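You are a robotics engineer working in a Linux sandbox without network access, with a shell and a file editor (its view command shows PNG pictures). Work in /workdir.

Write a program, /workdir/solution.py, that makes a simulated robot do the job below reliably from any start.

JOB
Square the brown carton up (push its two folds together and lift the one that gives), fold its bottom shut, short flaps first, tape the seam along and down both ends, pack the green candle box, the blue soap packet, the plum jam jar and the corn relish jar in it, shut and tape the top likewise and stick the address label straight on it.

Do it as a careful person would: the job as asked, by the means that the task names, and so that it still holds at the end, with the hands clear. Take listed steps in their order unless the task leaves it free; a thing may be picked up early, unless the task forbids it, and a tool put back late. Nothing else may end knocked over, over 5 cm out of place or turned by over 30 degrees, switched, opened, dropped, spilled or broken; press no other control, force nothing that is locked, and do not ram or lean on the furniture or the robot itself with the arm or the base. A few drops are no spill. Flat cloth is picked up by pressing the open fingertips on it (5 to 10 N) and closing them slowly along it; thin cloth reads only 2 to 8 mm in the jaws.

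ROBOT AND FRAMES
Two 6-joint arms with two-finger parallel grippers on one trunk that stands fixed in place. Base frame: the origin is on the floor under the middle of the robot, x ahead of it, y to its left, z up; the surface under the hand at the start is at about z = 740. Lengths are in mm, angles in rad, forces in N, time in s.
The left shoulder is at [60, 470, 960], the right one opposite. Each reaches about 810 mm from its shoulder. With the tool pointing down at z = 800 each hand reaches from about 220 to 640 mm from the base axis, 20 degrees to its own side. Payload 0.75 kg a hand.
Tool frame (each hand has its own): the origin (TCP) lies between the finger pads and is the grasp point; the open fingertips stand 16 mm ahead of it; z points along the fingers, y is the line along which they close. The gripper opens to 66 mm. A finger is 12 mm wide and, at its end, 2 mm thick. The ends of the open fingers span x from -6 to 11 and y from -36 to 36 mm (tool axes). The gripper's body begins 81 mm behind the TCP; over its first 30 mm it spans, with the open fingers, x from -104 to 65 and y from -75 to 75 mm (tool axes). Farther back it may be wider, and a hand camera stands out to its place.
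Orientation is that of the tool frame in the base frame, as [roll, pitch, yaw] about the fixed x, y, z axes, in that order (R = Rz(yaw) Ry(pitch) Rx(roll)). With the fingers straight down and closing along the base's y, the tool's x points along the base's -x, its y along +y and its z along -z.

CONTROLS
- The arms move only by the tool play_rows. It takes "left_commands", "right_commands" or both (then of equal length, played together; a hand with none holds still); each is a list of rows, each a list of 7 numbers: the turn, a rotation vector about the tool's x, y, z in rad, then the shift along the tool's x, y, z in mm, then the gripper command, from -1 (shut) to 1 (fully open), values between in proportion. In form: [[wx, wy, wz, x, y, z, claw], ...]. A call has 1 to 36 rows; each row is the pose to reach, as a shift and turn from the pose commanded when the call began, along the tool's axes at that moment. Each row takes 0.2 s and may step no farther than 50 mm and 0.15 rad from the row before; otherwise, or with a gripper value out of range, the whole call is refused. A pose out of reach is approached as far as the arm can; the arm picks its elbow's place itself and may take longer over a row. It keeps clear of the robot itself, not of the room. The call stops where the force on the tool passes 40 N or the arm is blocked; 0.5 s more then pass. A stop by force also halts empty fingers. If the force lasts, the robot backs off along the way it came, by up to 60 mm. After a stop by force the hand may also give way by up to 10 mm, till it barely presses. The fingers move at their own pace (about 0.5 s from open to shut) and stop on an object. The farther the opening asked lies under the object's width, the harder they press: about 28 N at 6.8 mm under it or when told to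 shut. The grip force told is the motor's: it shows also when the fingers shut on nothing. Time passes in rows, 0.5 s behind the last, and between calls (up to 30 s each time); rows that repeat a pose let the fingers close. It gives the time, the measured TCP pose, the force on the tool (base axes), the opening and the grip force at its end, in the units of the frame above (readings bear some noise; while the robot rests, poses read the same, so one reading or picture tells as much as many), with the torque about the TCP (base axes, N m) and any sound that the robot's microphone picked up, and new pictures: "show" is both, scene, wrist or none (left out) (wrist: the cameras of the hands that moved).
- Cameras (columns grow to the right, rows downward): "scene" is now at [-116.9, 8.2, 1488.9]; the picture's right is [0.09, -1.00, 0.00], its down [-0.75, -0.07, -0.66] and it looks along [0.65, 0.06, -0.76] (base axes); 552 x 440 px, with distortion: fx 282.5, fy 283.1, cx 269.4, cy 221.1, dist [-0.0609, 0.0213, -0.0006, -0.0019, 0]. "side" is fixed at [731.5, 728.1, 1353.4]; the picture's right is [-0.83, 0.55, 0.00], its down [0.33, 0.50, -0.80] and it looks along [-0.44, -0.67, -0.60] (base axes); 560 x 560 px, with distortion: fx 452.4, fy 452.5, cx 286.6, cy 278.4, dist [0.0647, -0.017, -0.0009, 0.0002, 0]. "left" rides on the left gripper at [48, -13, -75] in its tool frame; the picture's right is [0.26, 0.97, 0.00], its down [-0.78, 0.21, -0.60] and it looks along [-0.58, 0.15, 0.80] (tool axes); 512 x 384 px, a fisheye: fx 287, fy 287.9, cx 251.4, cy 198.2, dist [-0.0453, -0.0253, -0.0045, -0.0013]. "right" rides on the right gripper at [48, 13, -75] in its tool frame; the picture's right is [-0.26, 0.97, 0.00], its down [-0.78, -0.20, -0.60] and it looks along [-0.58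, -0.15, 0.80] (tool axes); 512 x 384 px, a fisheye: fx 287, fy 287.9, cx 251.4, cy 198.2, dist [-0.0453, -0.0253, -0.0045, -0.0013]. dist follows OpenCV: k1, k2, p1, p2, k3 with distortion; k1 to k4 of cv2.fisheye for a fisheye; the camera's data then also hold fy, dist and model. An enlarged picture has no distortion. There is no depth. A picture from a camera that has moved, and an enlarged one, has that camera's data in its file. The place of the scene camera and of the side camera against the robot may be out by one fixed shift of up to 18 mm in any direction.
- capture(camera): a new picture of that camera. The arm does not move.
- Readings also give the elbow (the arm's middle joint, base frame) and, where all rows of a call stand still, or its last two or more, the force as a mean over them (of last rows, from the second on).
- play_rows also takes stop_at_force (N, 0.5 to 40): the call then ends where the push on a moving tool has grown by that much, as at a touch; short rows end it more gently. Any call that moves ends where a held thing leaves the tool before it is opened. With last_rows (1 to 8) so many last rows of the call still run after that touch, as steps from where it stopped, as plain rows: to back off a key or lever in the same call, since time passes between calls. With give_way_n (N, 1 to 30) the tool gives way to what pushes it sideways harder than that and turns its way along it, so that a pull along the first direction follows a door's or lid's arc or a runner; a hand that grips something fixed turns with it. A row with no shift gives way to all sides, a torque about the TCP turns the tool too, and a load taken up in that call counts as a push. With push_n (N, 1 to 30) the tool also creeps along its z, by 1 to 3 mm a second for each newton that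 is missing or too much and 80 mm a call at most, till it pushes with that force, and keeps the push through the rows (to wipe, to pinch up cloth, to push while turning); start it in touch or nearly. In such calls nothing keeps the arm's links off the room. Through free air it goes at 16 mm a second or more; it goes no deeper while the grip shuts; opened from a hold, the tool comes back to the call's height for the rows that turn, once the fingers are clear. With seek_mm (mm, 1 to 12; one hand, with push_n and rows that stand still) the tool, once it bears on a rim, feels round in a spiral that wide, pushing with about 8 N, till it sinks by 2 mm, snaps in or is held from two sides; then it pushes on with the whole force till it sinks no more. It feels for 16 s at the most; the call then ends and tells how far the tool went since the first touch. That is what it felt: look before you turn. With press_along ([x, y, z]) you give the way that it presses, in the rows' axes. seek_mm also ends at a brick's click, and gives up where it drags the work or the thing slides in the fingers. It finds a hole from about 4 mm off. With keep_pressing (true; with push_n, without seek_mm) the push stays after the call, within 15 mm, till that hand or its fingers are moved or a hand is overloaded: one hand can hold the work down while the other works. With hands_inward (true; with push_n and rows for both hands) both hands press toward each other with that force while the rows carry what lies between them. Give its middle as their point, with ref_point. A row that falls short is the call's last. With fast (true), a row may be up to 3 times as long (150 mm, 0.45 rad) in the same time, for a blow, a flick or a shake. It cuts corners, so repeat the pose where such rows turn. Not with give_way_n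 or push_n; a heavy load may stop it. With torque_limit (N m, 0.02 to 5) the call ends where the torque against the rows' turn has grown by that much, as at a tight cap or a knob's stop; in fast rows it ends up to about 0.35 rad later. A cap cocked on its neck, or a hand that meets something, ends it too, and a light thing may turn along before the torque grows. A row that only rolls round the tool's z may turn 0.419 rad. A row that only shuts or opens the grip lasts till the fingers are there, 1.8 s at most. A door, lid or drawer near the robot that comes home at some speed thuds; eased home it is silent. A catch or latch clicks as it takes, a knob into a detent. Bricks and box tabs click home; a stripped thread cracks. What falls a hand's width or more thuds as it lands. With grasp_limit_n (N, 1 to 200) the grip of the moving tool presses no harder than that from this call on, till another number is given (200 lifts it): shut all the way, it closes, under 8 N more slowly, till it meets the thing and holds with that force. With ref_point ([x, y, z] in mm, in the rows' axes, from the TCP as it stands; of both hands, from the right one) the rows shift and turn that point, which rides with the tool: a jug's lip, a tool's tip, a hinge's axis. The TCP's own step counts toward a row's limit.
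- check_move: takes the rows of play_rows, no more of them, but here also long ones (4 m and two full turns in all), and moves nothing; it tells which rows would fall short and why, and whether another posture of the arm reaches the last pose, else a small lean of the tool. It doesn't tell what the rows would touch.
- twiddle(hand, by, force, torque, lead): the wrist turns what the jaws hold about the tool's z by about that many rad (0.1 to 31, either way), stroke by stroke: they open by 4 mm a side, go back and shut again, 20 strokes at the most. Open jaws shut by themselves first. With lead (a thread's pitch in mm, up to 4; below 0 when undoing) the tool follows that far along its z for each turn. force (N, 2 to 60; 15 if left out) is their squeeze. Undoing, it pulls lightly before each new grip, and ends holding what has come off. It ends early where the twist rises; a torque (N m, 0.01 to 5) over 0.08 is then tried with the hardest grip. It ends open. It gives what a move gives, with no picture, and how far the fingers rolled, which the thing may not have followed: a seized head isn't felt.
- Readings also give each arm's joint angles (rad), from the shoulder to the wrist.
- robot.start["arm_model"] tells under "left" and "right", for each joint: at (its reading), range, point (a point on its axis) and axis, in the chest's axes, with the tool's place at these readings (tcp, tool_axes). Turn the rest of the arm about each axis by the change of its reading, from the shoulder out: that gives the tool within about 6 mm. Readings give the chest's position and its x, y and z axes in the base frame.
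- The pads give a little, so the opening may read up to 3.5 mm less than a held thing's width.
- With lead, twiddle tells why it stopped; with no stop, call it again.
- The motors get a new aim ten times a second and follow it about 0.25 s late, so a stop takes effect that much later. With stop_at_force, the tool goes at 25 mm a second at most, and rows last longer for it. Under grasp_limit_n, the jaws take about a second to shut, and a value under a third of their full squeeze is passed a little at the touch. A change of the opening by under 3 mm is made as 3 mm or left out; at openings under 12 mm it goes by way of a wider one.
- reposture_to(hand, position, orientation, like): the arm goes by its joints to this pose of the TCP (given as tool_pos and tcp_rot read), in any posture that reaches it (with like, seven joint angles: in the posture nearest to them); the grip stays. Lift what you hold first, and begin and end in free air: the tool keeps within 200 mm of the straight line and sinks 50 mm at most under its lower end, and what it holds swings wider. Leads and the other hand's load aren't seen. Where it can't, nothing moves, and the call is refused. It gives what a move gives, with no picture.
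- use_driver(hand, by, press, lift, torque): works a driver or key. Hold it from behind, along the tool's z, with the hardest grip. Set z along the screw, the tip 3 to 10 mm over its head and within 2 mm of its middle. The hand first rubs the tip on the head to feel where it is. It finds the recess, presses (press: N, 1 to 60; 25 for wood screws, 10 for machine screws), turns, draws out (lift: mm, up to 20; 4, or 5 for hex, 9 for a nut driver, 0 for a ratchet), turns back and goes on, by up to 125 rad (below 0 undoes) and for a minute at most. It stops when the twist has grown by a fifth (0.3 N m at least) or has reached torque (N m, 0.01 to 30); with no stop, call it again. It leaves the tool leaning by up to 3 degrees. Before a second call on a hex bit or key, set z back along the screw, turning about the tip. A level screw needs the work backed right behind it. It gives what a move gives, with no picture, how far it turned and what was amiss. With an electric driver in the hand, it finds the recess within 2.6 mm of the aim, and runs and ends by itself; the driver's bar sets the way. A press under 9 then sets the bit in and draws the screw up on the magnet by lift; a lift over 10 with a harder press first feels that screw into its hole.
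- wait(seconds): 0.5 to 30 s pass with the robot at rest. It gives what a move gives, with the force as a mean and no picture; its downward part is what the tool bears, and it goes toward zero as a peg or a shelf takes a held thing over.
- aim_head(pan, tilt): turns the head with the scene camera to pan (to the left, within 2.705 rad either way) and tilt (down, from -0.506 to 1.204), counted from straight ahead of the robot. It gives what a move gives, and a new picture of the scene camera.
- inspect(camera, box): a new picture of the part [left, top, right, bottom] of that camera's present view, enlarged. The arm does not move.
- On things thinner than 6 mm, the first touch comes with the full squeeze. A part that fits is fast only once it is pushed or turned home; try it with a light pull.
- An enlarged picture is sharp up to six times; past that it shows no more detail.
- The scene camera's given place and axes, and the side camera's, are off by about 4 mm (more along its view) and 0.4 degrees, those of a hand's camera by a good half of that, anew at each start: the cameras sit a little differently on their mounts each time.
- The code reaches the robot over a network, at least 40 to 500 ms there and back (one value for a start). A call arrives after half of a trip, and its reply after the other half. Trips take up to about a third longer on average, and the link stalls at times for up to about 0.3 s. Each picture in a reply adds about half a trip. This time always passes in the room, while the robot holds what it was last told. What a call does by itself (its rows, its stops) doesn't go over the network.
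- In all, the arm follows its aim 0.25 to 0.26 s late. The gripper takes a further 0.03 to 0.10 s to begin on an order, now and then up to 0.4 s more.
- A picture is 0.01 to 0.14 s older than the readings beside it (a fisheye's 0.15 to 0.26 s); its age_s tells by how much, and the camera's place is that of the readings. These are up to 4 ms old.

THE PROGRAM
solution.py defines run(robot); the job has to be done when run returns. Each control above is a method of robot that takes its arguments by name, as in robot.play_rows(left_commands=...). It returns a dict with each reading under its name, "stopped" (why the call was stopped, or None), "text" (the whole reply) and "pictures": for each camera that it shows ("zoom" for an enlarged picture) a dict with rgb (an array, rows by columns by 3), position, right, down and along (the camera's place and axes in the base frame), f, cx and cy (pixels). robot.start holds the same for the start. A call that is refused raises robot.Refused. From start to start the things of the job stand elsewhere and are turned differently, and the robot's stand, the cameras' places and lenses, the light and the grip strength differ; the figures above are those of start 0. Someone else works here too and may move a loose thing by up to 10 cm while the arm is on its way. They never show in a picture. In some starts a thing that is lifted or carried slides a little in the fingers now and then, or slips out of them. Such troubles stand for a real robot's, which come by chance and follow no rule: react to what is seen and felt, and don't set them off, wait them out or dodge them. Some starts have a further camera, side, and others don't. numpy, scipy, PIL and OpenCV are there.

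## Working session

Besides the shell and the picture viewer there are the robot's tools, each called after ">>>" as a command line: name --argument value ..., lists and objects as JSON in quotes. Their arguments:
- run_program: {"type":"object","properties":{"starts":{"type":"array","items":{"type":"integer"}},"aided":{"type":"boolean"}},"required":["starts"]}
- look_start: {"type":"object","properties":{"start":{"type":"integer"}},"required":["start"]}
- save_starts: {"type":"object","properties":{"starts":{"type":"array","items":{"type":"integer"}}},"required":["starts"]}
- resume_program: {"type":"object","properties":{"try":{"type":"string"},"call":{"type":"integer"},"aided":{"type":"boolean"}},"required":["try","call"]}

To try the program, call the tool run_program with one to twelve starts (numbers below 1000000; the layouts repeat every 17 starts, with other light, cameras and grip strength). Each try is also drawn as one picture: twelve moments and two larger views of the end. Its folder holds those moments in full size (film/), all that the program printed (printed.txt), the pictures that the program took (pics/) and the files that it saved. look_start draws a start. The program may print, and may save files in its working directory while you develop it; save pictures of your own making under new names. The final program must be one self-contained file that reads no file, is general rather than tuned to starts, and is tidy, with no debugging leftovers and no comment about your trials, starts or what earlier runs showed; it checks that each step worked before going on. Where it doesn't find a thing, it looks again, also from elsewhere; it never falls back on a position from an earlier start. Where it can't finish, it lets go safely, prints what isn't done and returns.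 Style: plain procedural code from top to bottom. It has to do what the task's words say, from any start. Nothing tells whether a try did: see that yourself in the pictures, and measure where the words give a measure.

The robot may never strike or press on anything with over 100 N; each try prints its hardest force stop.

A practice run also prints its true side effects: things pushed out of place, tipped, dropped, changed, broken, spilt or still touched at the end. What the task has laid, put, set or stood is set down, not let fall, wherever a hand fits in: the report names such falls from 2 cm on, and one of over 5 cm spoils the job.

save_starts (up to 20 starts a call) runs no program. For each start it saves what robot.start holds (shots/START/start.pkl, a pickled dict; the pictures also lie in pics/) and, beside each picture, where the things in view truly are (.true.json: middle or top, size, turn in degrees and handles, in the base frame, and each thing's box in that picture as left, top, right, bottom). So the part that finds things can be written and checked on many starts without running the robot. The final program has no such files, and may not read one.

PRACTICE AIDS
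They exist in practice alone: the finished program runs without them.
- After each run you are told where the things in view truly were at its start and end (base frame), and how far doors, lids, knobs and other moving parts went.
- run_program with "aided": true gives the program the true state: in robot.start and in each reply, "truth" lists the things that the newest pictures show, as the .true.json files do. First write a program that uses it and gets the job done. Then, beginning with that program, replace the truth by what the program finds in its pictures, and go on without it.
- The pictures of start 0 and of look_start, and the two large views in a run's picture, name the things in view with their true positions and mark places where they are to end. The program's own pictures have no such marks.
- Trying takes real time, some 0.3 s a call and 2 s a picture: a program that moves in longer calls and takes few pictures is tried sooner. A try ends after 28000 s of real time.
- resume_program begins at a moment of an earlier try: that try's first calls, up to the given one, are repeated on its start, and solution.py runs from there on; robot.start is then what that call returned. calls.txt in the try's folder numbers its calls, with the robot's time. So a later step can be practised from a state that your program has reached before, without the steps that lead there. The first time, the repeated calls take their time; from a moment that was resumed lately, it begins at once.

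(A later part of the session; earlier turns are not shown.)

View /workdir/tmp/m.png

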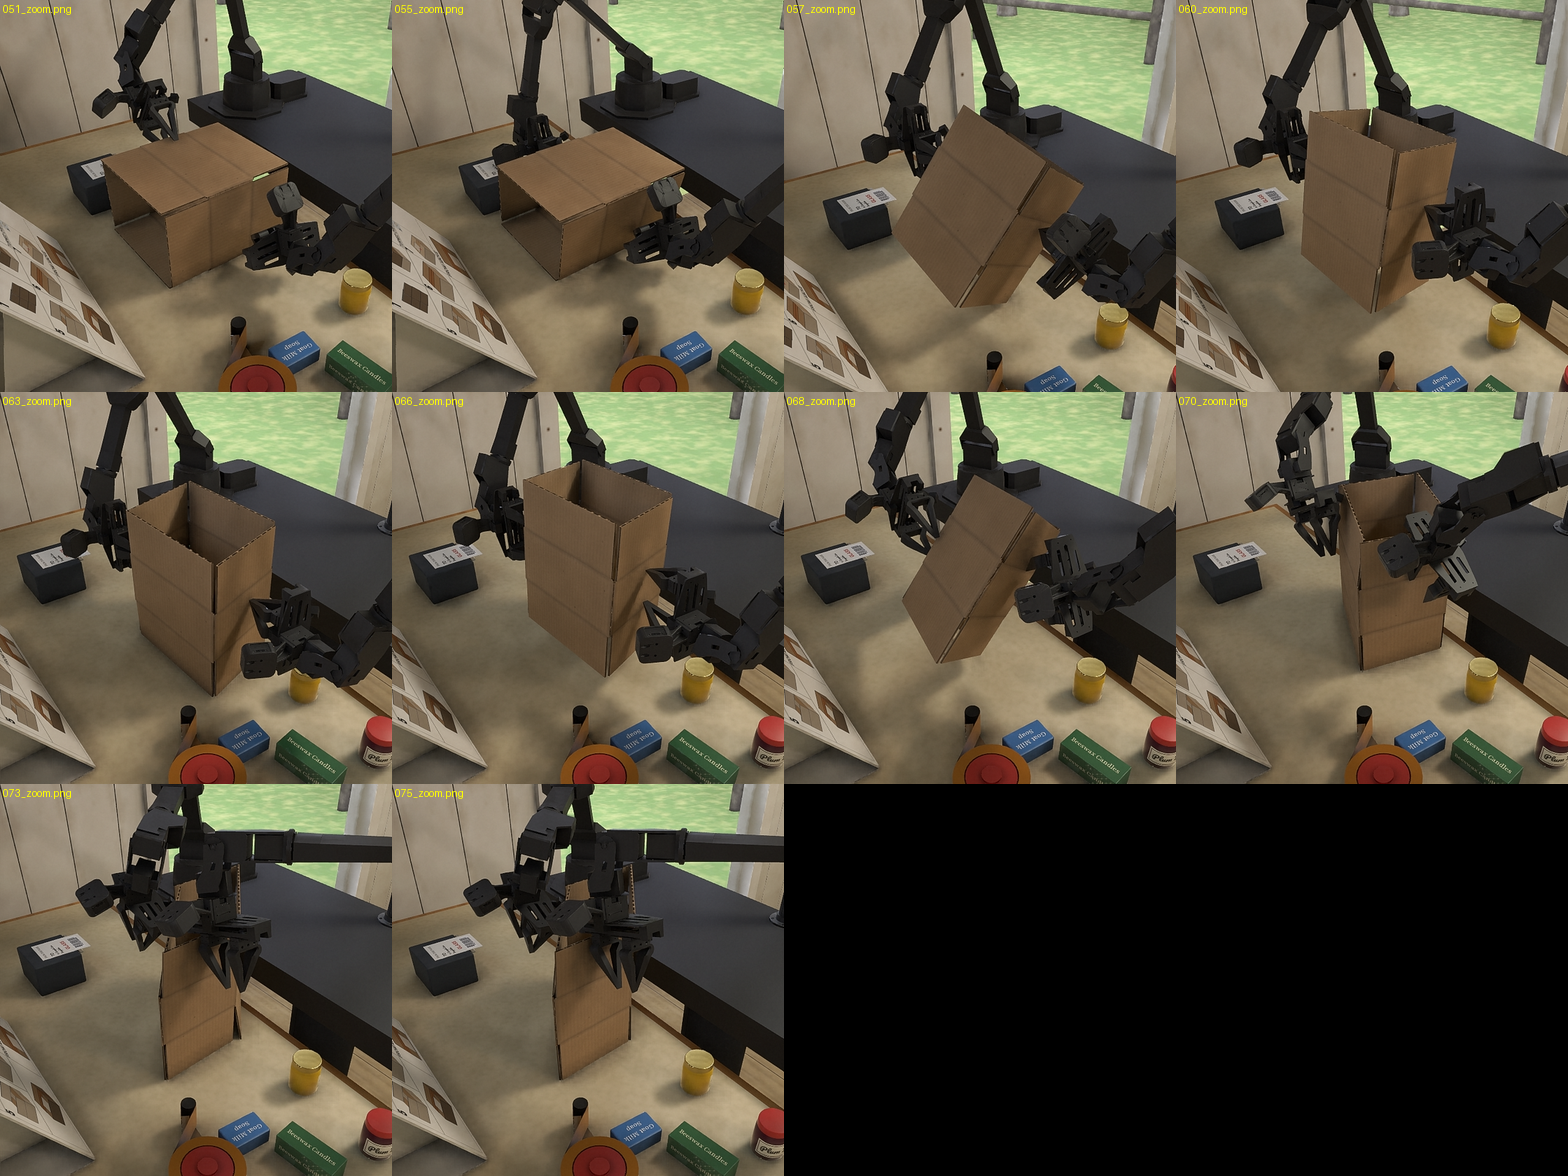

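```bash
cd /workdir && ls && wc -l lib2.py job.py e2.py
```

```text
dry.py
e1.py
e2.py
job.py
kin.py
lib0.py
lib1.py
lib2.py
mk.py
pics
runs
shots
solution.py
start0
tmp
vis.py
  287 lib2.py
   37 job.py
   35 e2.py
  359 total
```

```bash
cd /workdir && cat lib2.py
```

```text
import numpy as np, cv2, time, pickle, base64
from scipy.spatial.transform import Rotation as Rot
np.set_printoptions(precision=1,suppress=True,linewidth=160)
HANDS=('left','right')
SIDE={'left':1.0,'right':-1.0}
X,Y,Z=np.eye(3)
LIMITS=np.array([[-3.0,3.0],[-1.78,1.19],[0.07,3.07],[-3.0,3.0],[-1.80,2.16],[-3.0,3.0]])
UPPER=np.hypot(59.55,300.0); CRANK=np.arctan2(59.55,300.0)
S={}; ARM={}; W={}
class Trouble(Exception): pass
def unit(v):
    v=np.asarray(v,float); return v/np.linalg.norm(v)
def turn(axis,deg): return Rot.from_rotvec(unit(axis)*np.radians(deg)).as_matrix()
def rpy(r): return Rot.from_euler('xyz',r).as_matrix()
def axes(z,y):
    z=unit(z); y=np.asarray(y,float); y=unit(y-z*(y@z)); return np.column_stack([np.cross(y,z),y,z])
def axes_x(z,x): return axes(z,np.cross(z,x))
def Rz(a): c,s=np.cos(a),np.sin(a); return np.array([[c,-s,0],[s,c,0],[0,0,1.]])
def Ry(a): c,s=np.cos(a),np.sin(a); return np.array([[c,0,s],[0,1.,0],[-s,0,c]])
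def sind(a): return np.sin(np.radians(a))
def cosd(a): return np.cos(np.radians(a))
def shoulder(h): return np.array([60.0,470.0*SIDE[h],960.0])
def fk(h,q):
    s=-SIDE[h]; A=Rz(s*q[0]); F=A@Ry(q[1]+q[2]); R=F@Rz(s*q[3])@Ry(q[4])@Rz(s*q[5])
    return shoulder(h)+A@Ry(q[1])@[59.55,0,300.0]+300.0*F[:,2]+199.7*R[:,2],R
def ik_all(h,p,R):
    s=-SIDE[h]; w=p-199.7*R[:,2]-shoulder(h); d=np.linalg.norm(w)
    if d>UPPER+299.0 or d<60: return []
    az=np.arctan2(w[1],w[0]); pitch=np.arctan2(np.hypot(w[0],w[1]),w[2])
    a=np.arccos((UPPER**2+d*d-300.0**2)/(2*UPPER*d)); b=np.arccos((300.0**2+d*d-UPPER**2)/(600.0*d))
    q1=pitch-a-CRANK; q2=pitch+b-q1
    W=(Rz(az)@Ry(q1+q2)).T@R; out=[]
    for sg in (1,-1):
        q4=sg*np.arccos(np.clip(W[2,2],-1,1))
        out.append(np.array([s*az,q1,q2,s*np.arctan2(sg*W[1,2],sg*W[0,2]),q4,s*np.arctan2(sg*W[2,1],-sg*W[2,0])]))
    return out
def margin(q): return min((q-LIMITS[:,0]).min(),(LIMITS[:,1]-q).min())
def ik(h,p,R,near):
    c=[q for q in ik_all(h,np.asarray(p,float),R) if margin(q)>0]
    return min(c,key=lambda q:np.abs(q-near).sum()) if c else None
def joints(h): return np.delete(np.array(S['r'][h+'_joint angles'],float),2)
def pose(h): return np.array(S['r'][h+'_tool_pos'],float),rpy(S['r'][h+'_tcp_rot'])
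def force(h): return np.array(S['r'][h+'_contact_force'],float)
def gap(h): return S['r'][h+'_finger_gap']
def angle(A,B): return np.linalg.norm(Rot.from_matrix(A.T@B).as_rotvec())
def aim(h): return ARM[h]['aim']
def play_of(q):
    r=UPPER*np.sin(q[1]+CRANK)+300*np.sin(q[1]+q[2])
    return np.array([4,11+0.021*r,9.5,4,6,4])/1000, np.array([0,0.07*(r-235),0,0,3,0])/1000
def adopt(h):
    """The commanded pose is the measured one."""
    a=ARM[h]; p,R=pose(h); a['cmd']=(p,R); a['aim']=[p,R,a['aim'][2]]
    q=ik(h,p,R,joints(h)); q=joints(h) if q is None else q
    w,sag=play_of(q); a['q']=q; a['target']=q+a['bias']; a['slack']=np.clip((sag-a['bias'])/w,-1,1)
def init(robot,anchor=False):
    S['robot']=robot; S['r']=robot.start
    for h in HANDS:
        ARM[h]={'aim':[None,None,1.0 if gap(h)>60 else -1.0],'bias':np.zeros(6)}
        adopt(h)
    if 'SAVED' in globals():
        a,w=pickle.loads(base64.b64decode(SAVED)); ARM.update(a); W.update(w)
    keep()
def keep():
    with open('state.pkl','ab') as f: pickle.dump((S['r']['time'],pickle.dumps((ARM,W))),f)
def reanchor(h):
    p,R=pose(h)
    S['r']=S['robot'].reposture_to(hand=h,position=[float(v) for v in p],orientation=[float(v) for v in S['r'][h+'_tcp_rot']],like=S['r'][h+'_joint angles'])
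    adopt(h)
    if not any('measured one' in l for l in extra(S['r'])): ARM[h]['cmd']=(p,R)
def extra(r):
    return [l for l in r['text'].split('\n') if not l.startswith(('time','left_','right_','chest','head pan','left joints','right joints','stops so far'))]
def show(tag='',hands=HANDS):
    r=S['r']
    for h in hands:
        p,R=pose(h)
        print(f"{tag} {h[0]} t={r['time']} p={p} e={p-aim(h)[0]} ae={np.degrees(angle(R,aim(h)[1])):.1f} F={force(h)} gap={gap(h)}/{r[h+'_finger_force']}")
    if extra(r): print('    ',[l[:110] for l in extra(r)[:1]])
def blend(a,b,t):
    return [a[0]+(b[0]-a[0])*t,a[1]@Rot.from_rotvec(Rot.from_matrix(a[1].T@b[1]).as_rotvec()*t).as_matrix(),b[2]]
def divide(seqs,step,ang):
    n=len(next(iter(seqs.values()))); out={h:[] for h in seqs}
    for i in range(1,n):
        m=int(max(1,*[np.ceil(max(np.linalg.norm(s[i][0]-s[i-1][0])/step,angle(s[i][1],s[i-1][1])/ang)-1e-6) for s in seqs.values()]))
        for h,s in seqs.items(): out[h]+=[blend(s[i-1],s[i],(j+1)/m) for j in range(m)]
    return out
def play(keys,step=25.0,ang=0.11,**kw):
    """keys: {hand: [(p,R,grip), ...]}; None keeps the last value."""
    full={}
    for h in keys:
        seq=[aim(h)]
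        for k in keys[h]:
            k=list(k)+[None]*(3-len(k))
            seq.append([seq[-1][i] if k[i] is None else (np.asarray(k[i],float) if i<2 else k[i]) for i in range(3)])
        full[h]=seq
    n=max(len(s) for s in full.values())
    for h in full: full[h]+=[full[h][-1]]*(n-len(full[h]))
    want=divide(full,step,ang); cmds={}; new={}
    for h in want:
        a=dict(ARM[h]); cmds[h]=[[*a['cmd'],a['aim'][2]]]
        for p,R,g in want[h]:
            q=ik(h,p,R,a['q'])
            if q is None or np.abs(q-a['q']).max()>0.7: raise Trouble(f'{h} hand cannot reach {p} z={R[:,2].round(2).tolist()} from {a["q"].round(2).tolist()} {None if q is None else q.round(2).tolist()}')
            t=q+a['bias']; a['slack']=np.clip(a['slack']+(t-a['target'])/0.001,-1,1); a['target']=t; a['q']=q
            w,sag=play_of(q); cmds[h].append([*fk(h,t+w*a['slack']-sag),g])
        a['aim']=want[h][-1]; new[h]=a
    path=divide(cmds,49.0,0.148)
    N=len(next(iter(path.values()))); size=int(np.ceil(N/np.ceil(N/36)))
    pic=kw.pop('show',None)
    for h in new: ARM[h]=new[h]
    for i in range(0,N,size):
        args=dict(kw)
        if pic and i+size>=N: args['show']=pic
        for h in path:
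            p0,R0=ARM[h]['cmd']
            args[h+'_commands']=[[float(v) for v in (*Rot.from_matrix(R0.T@R).as_rotvec(),*(R0.T@(p-p0)),g)] for p,R,g in path[h][i:i+size]]
        r=S['r']=S['robot'].play_rows(**args)
        for h in path:
            ARM[h]['cmd']=tuple(path[h][i:i+size][-1][:2])
            if r['stopped'] and "row's line" in r['stopped']:
                k=i+int(r['stopped'].split('row ')[1].split()[0].strip(':'))-1
                a,b=(path[h][k-1] if k else cmds[h][0]),path[h][k]
                d=b[0]-a[0]; t=(pose(h)[0]-a[0])@d/max(d@d,1e-6)
                slack=ARM[h]['slack']; adopt(h); ARM[h]['cmd']=(a[0]+t*d,blend(a,b,np.clip(t,0,1))[1])
            elif r['stopped'] or 'push_n' in kw or 'give_way_n' in kw or h+' hand out of reach' in r['text']: adopt(h)
        if r['stopped'] or 'out of reach' in r['text']: print('!!',r['time'],[l[:260] for l in extra(r)[:2]])
        if r['stopped'] and 'held thing' in r['stopped'] and not ARM['left'].get('holds') and not ARM['right'].get('holds'):
            k=(i+int(r['stopped'].split('row ')[1].split()[0].strip(':'))-1)*len(want[h])//N
            return play({h:want[h][k:] for h in want},step,ang,**kw)
        if r['stopped']: break
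    keep()
    return r
def go(h,p=None,R=None,g=None,**kw): return play({h:[(p,R,g)]},**kw)
def settle(hands,tol=1.2,n=3):
    for _ in range(n):
        todo=[h for h in hands if np.linalg.norm(pose(h)[0]-aim(h)[0])>tol or angle(pose(h)[1],aim(h)[1])>0.02]
        if not todo: return
        for h in todo:
            q=ik(h,*pose(h),joints(h)); q=joints(h) if q is None else q
            e=ARM[h]['q']-q; e[np.abs(e)<0.0015]=0
            ARM[h]['bias']=np.clip(ARM[h]['bias']+0.8*e,-0.04,0.04)
        play({h:[(None,)] for h in todo})
def joint_keys(h,p,R,g=None,near=None):
    q0=ARM[h]['q']; q1=ik(h,p,R,q0 if near is None else near)
    if q1 is None: raise Trouble(f'no ik {h} {p} {R}')
    n=int(np.ceil(np.abs(q1-q0).max()/0.08))+1
    return [(*fk(h,q0+(q1-q0)*(i+1)/n),g) for i in range(n)]
def swing(h,p,R,g=None,near=None,**kw):
    kw.setdefault('step',45); kw.setdefault('ang',0.14)
    return play({h:joint_keys(h,p,R,g,near)},**kw)
def proj(pic,P):
    d=np.asarray(P,float)-pic['position']; x,y,z=d@pic['right'],d@pic['down'],d@pic['along']
    if pic.get('model')=='fisheye':
        r=np.hypot(x,y); t=np.arctan2(r,z); k=pic['dist']; td=t*(1+k[0]*t**2+k[1]*t**4+k[2]*t**6+k[3]*t**8)
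        return np.array([pic['cx']+pic['f']*td*x/r,pic['cy']+pic['fy']*td*y/r])
    return np.array([pic['cx']+pic['f']*x/z,pic['cy']+pic.get('fy',pic['f'])*y/z])
def zoom(cam,P,w,pic=None):
    pic=pic or S['robot'].start['pictures'].get(cam) or S['robot'].capture(camera=cam)['pictures'][cam]
    u=proj(pic,P); H,W=pic['rgb'].shape[:2]; k=H/W
    return S['robot'].inspect(camera=cam,box=[int(max(0,u[0]-w)),int(max(0,u[1]-w*k)),int(min(W-1,u[0]+w)),int(min(H-1,u[1]+w*k))])
def truth(r): return {t['name']:t for t in r.get('truth',[])}
def carton_truth(r,tag=''):
    T=truth(r); s=''
    for n,t in sorted(T.items()):
        if n=='brown carton': s=f"c={t['centre']} yaw={t['yaw']} tilt={t['tilt']} z={t['foot_top_z']} "+s
        elif n.startswith('brown carton') and 'now' in t: s+=' '+''.join(w[0] for w in n.split()[2:])+f"={t['now']:.0f}"
    print(tag,'TRUTH',s)
def tip(P,R): return P-16*R[:,2]
def lag(h,d): return (aim(h)[0]-pose(h)[0])@d
def feel(hands,d,reach,step=3.0,limit=2.5):
    """Step along d till each hand trails its aim by limit more than at first."""
    base={h:lag(h,d) for h in hands}; todo=list(hands); out={}
    for i in range(int(reach/step)):
        play({h:[(aim(h)[0]+step*d,)] for h in todo})
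        for h in list(todo):

            if lag(h,d)-base[h]>limit: todo.remove(h); out[h]=pose(h)
        if not todo: return out
    raise Trouble('nothing felt')
def edge(P,R): return P-R@[11,0,16]
def thing(r,name,tag=''):
    t=truth(r).get(name)
    print(tag,name,None if t is None else {k:t[k] for k in ('centre','yaw','tilt','foot_top_z','handles') if k in t})
    return t
ROLLER=np.array([141,-50.5,0.]); GRIP=np.array([-50,-17,-4.]); RT=np.diag([-1.,1,-1])
_c=np.array([[cosd(a),sind(a),0] for a in range(0,360,10)])
HULL=np.vstack([ROLLER+12*_c+[0,0,z] for z in (-28,26)]+[[32,8,z]+54*_c for z in (-24,24)]+[[[-35,-35,-29],[-35,10,-29]]])
def gunR(psi,th,rho): return turn(Z,psi)@turn(Y,th)@turn(X,rho)
def gun_key(P,G,g=None): return (P+G@(GRIP-ROLLER),G@RT,g)
def on_nose(P,G,dz=0):
    P=P.copy(); P[2]=740+dz-((HULL-ROLLER)@G.T)[:,2].min(); return gun_key(P,G)
def gun_truth(r,tag=''):
    t=truth(r).get('red tape gun')
    if t is None: print(tag,'no gun'); return
    p,R=pose('left'); G=R@RT
    print(tag,'gun in hand: centre',G.T@(np.array(t['centre'])-p)+GRIP,'handle',G.T@(np.array(t['handles'][0])-p)+GRIP-[-93.3,-17.2,0],t['tilt'],t['foot_top_z'],'gap',gap('left'),'Tq',(G.T@S['r']['left_wrist_torque']).round(2).tolist())
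TIP=np.array([5,0,16.])
def at(P,R,g=None): return (P-R@TIP,R,g)
def leaning(d,deg,flip=1):
    """Fingers down, their tips leaning toward d by deg; the camera's side faces d (flip=-1: away)."""
    return axes_x(-Z*cosd(deg)+d*sind(deg),flip*(d*cosd(deg)+Z*sind(deg)))
def swing2(goals,**kw):
    q0={h:ARM[h]['q'] for h in goals}; q1={}
    for h,k in goals.items():
        q1[h]=ik(h,k[0],k[1],k[3] if len(k)>3 else q0[h])
        if q1[h] is None: raise Trouble(f'no ik {h} {k[0]} {k[1]}')
    n=int(np.ceil(max(np.abs(q1[h]-q0[h]).max() for h in goals)/0.08))+1
    kw.setdefault('step',45); kw.setdefault('ang',0.14)
    return play({h:[(*fk(h,q0[h]+(q1[h]-q0[h])*(i+1)/n),goals[h][2]) for i in range(n)] for h in goals},**kw)
def look(P,w=150,tag='',cam='side'):
    r=zoom(cam,P,w,W.get(cam)); carton_truth(r,tag)
    T=truth(r); print('     ',{n[13:]:t['centre'] for n,t in T.items() if n.endswith('wall')})
    return r
def both(seq,**kw): return play({h:[k[h] for k in seq] for h in seq[0]},**kw)
def finger(P,R,w,side): return (P-R@[2,side*(w/2+1),16],R,w/33-1)
def vee(T1,T2,x,z):
    """Fingertips at T1 and T2, tool x as given, pointing roughly along z; returns the key."""
    y=unit(T2-T1); y=y*np.sign(np.cross(x,y)@z); R=axes(np.cross(x,y),y); return ((T1+T2)/2-R@[2,0,16],R,min(1,np.linalg.norm(T2-T1)/33-1))
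def parts(r): return {n[13:]:np.array(t['centre']) for n,t in truth(r).items() if n.startswith('brown carton')}
def look(P,w=150,tag='',cam='side'):
    r=zoom(cam,P,w,W.get(cam)); carton_truth(r,tag); W['truth']=list({**{t['name']:t for t in W.get('truth',[])},**truth(r)}.values()); keep(); return r
def hand_balls(w):
    B=[]
    for s in (1,-1):
        for x,y,z,r in ((-3,2,13,3),(8,2,13,3),(-5,4,0,6),(9,4,0,6),(-10,7,-20,8),(11,7,-20,8),(-17,13,-42,10),(13,13,-42,10),(0,12,-62,16)): B.append((x,s*(w/2+y),z,r))
        B+=[(x,s*y,-87,14) for x in (-10,10) for y in (12,37,62)]
    return np.array(B+[(49,0,-75,16),(-45,0,-110,15),(-76,0,-103,25),(-100,0,-103,25),(0,0,-122,33),(0,0,-160,33),(0,0,-200,33)],float)
def arm_balls(h,Q,w):
    """Centres (n,m,3) and radii (m) of the balls that stand for an arm in the postures Q."""
    Q=np.atleast_2d(Q); s=-SIDE[h]
    A=Rot.from_euler('ZY',np.c_[s*Q[:,0],Q[:,1]]); F=Rot.from_euler('ZY',np.c_[s*Q[:,0],Q[:,1]+Q[:,2]])
    R=(F*Rot.from_euler('ZYZ',np.c_[s*Q[:,3],Q[:,4],s*Q[:,5]])).as_matrix()
    elbow=shoulder(h)+A.apply([59.55,0,300]); wrist=elbow+F.apply([0,0,300]); H=hand_balls(w)
    if ARM[h].get('load') is not None: H=np.vstack([H,ARM[h]['load']])
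    P=wrist[:,None]+np.einsum('nij,mj->nmi',R,H[:,:3]+[0,0,199.7])
    t=np.arange(1,7)[None,:,None]/6
    return np.concatenate([P,wrist[:,None]*(1-t)+elbow[:,None]*t,elbow[:,None]*(1-t[:,:3])+shoulder(h)*t[:,:3]],1),np.r_[H[:,3],[40,40,28,28,30,40],[35]*3]
def block(c,size,R=np.eye(3)): return (np.asarray(c,float),np.asarray(size,float)/2,R)
ROOM={'table':block([500,0,640],[2000,3000,200]),'plate':block([-20,0,790],[400,1400,130])}
def width(h): return 33*(1+aim(h)[2])
def clearance(h,Q,w,skip=(),why=False):
    P,r=arm_balls(h,Q,w); out={}
    for n,(c,half,R) in {**ROOM,**W.get('things',{})}.items():
        if n.startswith(tuple(skip)): continue
        d=np.abs((P-c)@R)-half; out[n]=(np.linalg.norm(np.maximum(d,0),axis=2)+np.minimum(d.max(2),0)-r).min(1)
    o=HANDS[h=='left']
    if 'arm' not in skip:
        P2,r2=arm_balls(o,ARM[o]['q'],width(o)); out['arm']=(np.linalg.norm(P[:,:,None]-P2,axis=3)-r[:,None]-r2).min((1,2))-10
    if why: return {n:round(v.min()) for n,v in out.items() if v.min()<25}
    return np.min(list(out.values()),0)
def trace(h,keys,q):
    """The postures along keys from the posture q on, or None where the arm can't follow."""
    out=[q]
    for k in divide({h:[list(k) for k in keys]},30,0.12)[h] if len(keys)>1 else []:
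        q=ik(h,k[0],k[1],out[-1])
        if q is None or np.abs(q-out[-1]).max()>0.6: return None
        out.append(q)
    return np.array(out)
def posture(h,keys):
    """The posture at the first key from which the arm follows all keys best."""
    found=[Q for Q in (trace(h,keys,q) for q in ik_all(h,*keys[0][:2]) if margin(q)>0) if Q is not None]
    if not found: return None
    return max(found,key=lambda Q:min(0.15,min(margin(q) for q in Q))-0.005*np.abs(Q[0]-ARM[h]['q']).sum())
def travel(h,keys,**kw):
    """Go round the things to the first of keys."""
    Q=posture(h,keys)
    if Q is None: raise Trouble(f'the {h} hand cannot reach {keys[0][0]}')
    ARM[h]['bias']=np.zeros(6); q0,q1=ARM[h]['q'],Q[0]; g=keys[0][2]; w=max(width(h),33*(1+g)); rng=np.random.default_rng(0)
    c0,c1=clearance(h,[q0,q1],w); best=None
    def line(a,b): return np.linspace(a,b,int(np.abs(b-a).max()/0.07)+2)[1:]
    for i in range(400):
        vias=[]
        for t in ([],[0.5],[0.1,0.9])[min(i,1+i%2)]:
            v=q0+(q1-q0)*t+rng.normal(0,min(0.5,0.1+i/300),6)*[0.7,0.6,0.7,1,1,1]-[0,0.15,0,0,0,0]
            vias.append(np.clip(v,LIMITS[:,0]+0.1,LIMITS[:,1]-0.1))
        nodes=[q0]+vias+[q1]; path=np.vstack([line(a,b) for a,b in zip(nodes,nodes[1:])])
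        need=np.minimum(25,np.minimum(c0-2+60*np.abs(path-q0).max(1),c1-2+60*np.abs(path-q1).max(1)))
        short=max(0,(need-clearance(h,path,w)).max()); cost=len(path)+20*short
        if best is None or cost<best[0]: best=(cost,short,path)
        if best[1]==0 and (i==0 or i>40): break
    if best[1]>15: raise Trouble(f'no free way for the {h} hand: {clearance(h,best[2],w,why=True)} {c0:.0f} {c1:.0f}')
    return play({h:[(*fk(h,q),g) for q in best[2]]},step=48,ang=0.14,**kw)
def set_things(T):
    th=W.setdefault('things',{})
    for n in ('green candle box','blue soap packet','plum jam jar','corn relish jar','red tape gun'):
        if n in T: th[n]=block(T[n]['centre'],T[n]['size'],turn(Z,T[n]['yaw']))
    if 'address label' in T:
        t=T['address label']; R=turn(Z,t['yaw']); th['feeder']=block(np.array(t['centre'])+R@[0,14,-37],[120,142,78],R)
```

```bash
cd /workdir && cat job.py e2.py mk.py; cat runs/032_start3/calls.txt
```

```text
def square():
    c,u=W['c'],W['u']; a=np.cross(u,Z)
    L=c+121*u-15*a; Rr=c-291*u-15*a; L[2]=Rr[2]=740
    RL=leaning(-u,22); RR=leaning(u,22)
    play({'left':[(edge(L+10*u+Z*150,RL),RL,-1),(edge(L+10*u+Z*10,RL),)],'right':[(edge(Rr-10*u+Z*150,RR),RR,-1),(edge(Rr-10*u+Z*10,RR),)]},step=35)
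    settle(HANDS)
    f=feel(HANDS,-Z,30)
    for h,P in (('left',L),('right',Rr)):
        p,R=f[h]; P[2]=(p+R@[11,0,16])[2]
    play({'left':[(edge(L+10*u-Z*.5,RL),RL)],'right':[(edge(Rr-10*u+Z*5.5,RR),RR)]})
    d=14
    play({'left':[(edge(L-d*u-Z*.5,RL),RL)],'right':[(edge(Rr+d*u+Z*5.5,RR),RR)]},step=5); show(f'd={d}')
    def keys(t):
        s=170*(1-cosd(t)); k=np.clip((t-55)/45,0,1)
        RL=leaning(-u,22+17*k); dd=d-4*min(1,t/45)
        return (edge(L-(dd+0.5*s)*u+Z*(-0.5+2.7*k+1.5*min(1,t/30)),RL),RL),(edge(Rr+(dd+0.5*s)*u+Z*(170*sind(t)-0.4),RR),RR)
    K=[keys(t) for t in np.linspace(2,96,25)[1:]]
    play({'left':[k[0] for k in K],'right':[k[1] for k in K]},step=14); show('arc')
    W['c']=c-95*u; look(W['c']+Z*50)
    play({'left':[(aim('left')[0]+u*20+Z*10,),(aim('left')[0]+u*25+Z*100,)],'right':[(aim('right')[0]-u*50+Z*10,),(aim('right')[0]-u*130+Z*20,)]},step=14)
    T=truth(look(W['c']+Z*50)); W['c']=np.array(T['brown carton']['centre'])
    yaw=np.radians(T['brown carton']['yaw']); W['u']=-np.array([np.cos(yaw),np.sin(yaw),0]); W['angle']=T['brown carton left wall']['now']
def clamp_keys(C,u,half,tilt,roll,flip=1):
    out={}
    for h in HANDS:
        s=SIDE[h]; R=turn(u,roll)@leaning(-s*u,90-tilt,-flip); out[h]=at(C+s*half*u,R,1)
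    return out
def both(seq,**kw): return play({h:[k[h] for k in seq] for h in HANDS},**kw)
def stand_up():
    u=W['u']; C=W['c']-85*cosd(W['angle'])*u; C[2]=825
    swing2(clamp_keys(C+Z*60,u,160,30,0)); both([clamp_keys(C,u,135,30,0)]); settle(HANDS); show('beside')
    both([clamp_keys(C,u,108,30,0)],step=6); show('clamp'); look(C)
    both([clamp_keys(C+Z*60,u,108,20,0),clamp_keys(C+Z*110,u,108,0,0)],step=12); show('lifted'); look(C+Z*100)
    both([clamp_keys(C+Z*110,u,108,0,r) for r in (30,60,90)],step=12); show('rolled'); look(C+Z*100)
    C[2]=875; both([clamp_keys(C,u,108,0,90)],step=8); show('down'); look(C)
    both([clamp_keys(C,u,135,0,90),clamp_keys(C+Z*80,u,160,0,90)],step=15); look(C)
    W['C']=C
def run(robot):
    init(robot)
    T=truth(look(np.array([420,-140,850.]),200)); C=np.array([419,-149,828.]); y0=-2
    W['things']={'carton':block(C,[271,244,174])}; set_things(T)
    A,E=-28,30; ARM['right']['bias']=np.zeros(6)
    def lying(yaw): return turn(Z,-yaw)
    def touch(h,C,yaw,roll,press=4): return C+turn(Z,-yaw)@turn(Y,roll)@[A,SIDE[h]*(122-press),-SIDE[h]*E]
    def hold(C,yaw,roll,press=4,tilt=0):
        B=turn(Z,-yaw)
        RL=B@turn(Y,roll)@leaning(-Y,90-tilt,-1); RR=B@axes_x(Y,-X)
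        return {'left':at(touch('left',C,yaw,roll,press),RL,-1),'right':at(touch('right',C,yaw,roll,press),RR,-1)}
    def fold(C,yaw,f,out=0):
        B=turn(Z,-yaw); k={}
        for h in HANDS:
            s=SIDE[h]; P=touch(h,C,yaw,90,4-out)
            Q=C+B@[-s*E,s*(120-42*sind(f)+2*cosd(f)+out),47+42*cosd(f)+2*sind(f)]
            k[h]=vee(P,Q,B@-X,B@(-s*Y-Z))
        return k
    B=lying(y0); F=C+B@[-20,-119,87]
    go('right',*vee(F+B@[0,30,-8],F-Z*45,B@-X,Y),step=8)
    D=np.array([380,-20,873.]); k=hold(C,y0,0,-25,20)
    play({'left':[(aim('left')[0]+Y*30+Z*10,),(aim('left')[0]+Y*60+Z*150,)]})
    travel('left',[k['left']]+[hold(D+Z*50,0,r)['left'] for r in (0,45,90)]+[fold(D,0,f)['left'] for f in (0,45,90,135)]); settle(['left']); show('beside'); look(C,200)
    go('left',*hold(C,y0,0,4,20)['left'],step=6)
    P=touch('right',C,y0,0); R0=aim('right')[1]; R=B@axes_x(Y*cosd(8)+Z*sind(8),-X); s=-np.sign(R[:,1]@Z)
    play({'right':[finger(P,B@axes_x(Y*cosd(t)-Z*sind(t),-X),60,s) for t in (30,15,0,-8)]+[finger(P,R,w,s) for w in (45,30,15,0)]},step=6); show('clamp'); look(C,200)
    H=np.array([400,-60,945.])
    both([hold(C+Z*40,y0,10,4,10),hold(H-Z*15,0,35,4)],step=12,ang=0.08); show('lifted'); look(H,200)
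    both([hold(H,0,r,4) for r in (50,70,90)],step=12); show('rolled'); look(H,200)
    both([hold(D+Z*40-X*20,0,90)],step=12); both([hold(D,0,90)],step=5); show('down'); look(D,200)
    k=hold(D,0,90); both([{h:finger(touch(h,D,0,90),k[h][1],w,-np.sign(k[h][1][:,1]@Z)) for h in HANDS} for w in (15,30,45,60)],step=6); look(D,200)
    last=0
    for f in (45,90,135):
        both([fold(D,0,g) for g in np.linspace(last,f,5)],step=8); show(f'fold {f}'); look(D,200); last=f
    play({h:[(aim(h)[0],None,0.3),(aim(h)[0]+Z*40+SIDE[h]*Y*30,None,0.3),(aim(h)[0]+Z*100+SIDE[h]*Y*90,None,-1)] for h in HANDS},step=10); look(D,200)
import sys,pickle,base64,glob
src=open('lib2.py').read()+open(sys.argv[1]).read()
if len(sys.argv)>2:
    d=glob.glob(f'runs/{int(sys.argv[2]):03d}_*')[0]; t=[float(l.split()[1]) for l in open(d+'/calls.txt') if l.split()[0]==sys.argv[3]][0]
    f=open(d+'/state.pkl','rb'); best=None
    while True:
        try: s=pickle.load(f)
        except EOFError: break
        if s[0]<=t+0.06: best=s
    print(d,'state of',best[0],'for',t); src+=f"\nSAVED={base64.b64encode(best[1])!r}\n"
open('solution.py','w').write(src)
1 4.4 s play_rows
2 5.3 s play_rows
3 6.2 s play_rows
4 7.1 s play_rows
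5 7.9 s play_rows
6 8.8 s play_rows
7 9.6 s play_rows
8 10.5 s play_rows
9 12.2 s play_rows
10 16.6 s play_rows
11 19.1 s play_rows
12 19.2 s inspect
13 39.9 s wait
14 42.4 s play_rows
15 46.9 s play_rows
16 47.1 s inspect
17 47.3 s capture
18 48.6 s play_rows
19 55.9 s play_rows
20 56.7 s play_rows
21 57.7 s play_rows
22 58.6 s play_rows
23 58.7 s inspect
24 61.6 s play_rows
25 61.7 s inspect
26 65.3 s play_rows
27 65.4 s inspect
28 67.2 s play_rows
29 69.4 s play_rows
30 77.1 s play_rows
31 84.3 s play_rows
32 85.2 s play_rows
33 86.0 s play_rows
34 86.8 s play_rows
35 87.0 s inspect
36 89.2 s play_rows
37 93.5 s play_rows
38 93.6 s inspect
39 97.2 s play_rows
40 97.3 s inspect
41 100.3 s play_rows
42 100.4 s inspect
43 102.3 s play_rows
44 104.8 s play_rows
45 104.9 s inspect
46 107.3 s play_rows
47 107.4 s inspect
48 110.1 s play_rows
49 110.3 s inspect
50 112.8 s play_rows
51 112.9 s inspect
52 115.6 s play_rows
53 115.8 s inspect
54 116.7 s play_rows
55 116.9 s inspect
```

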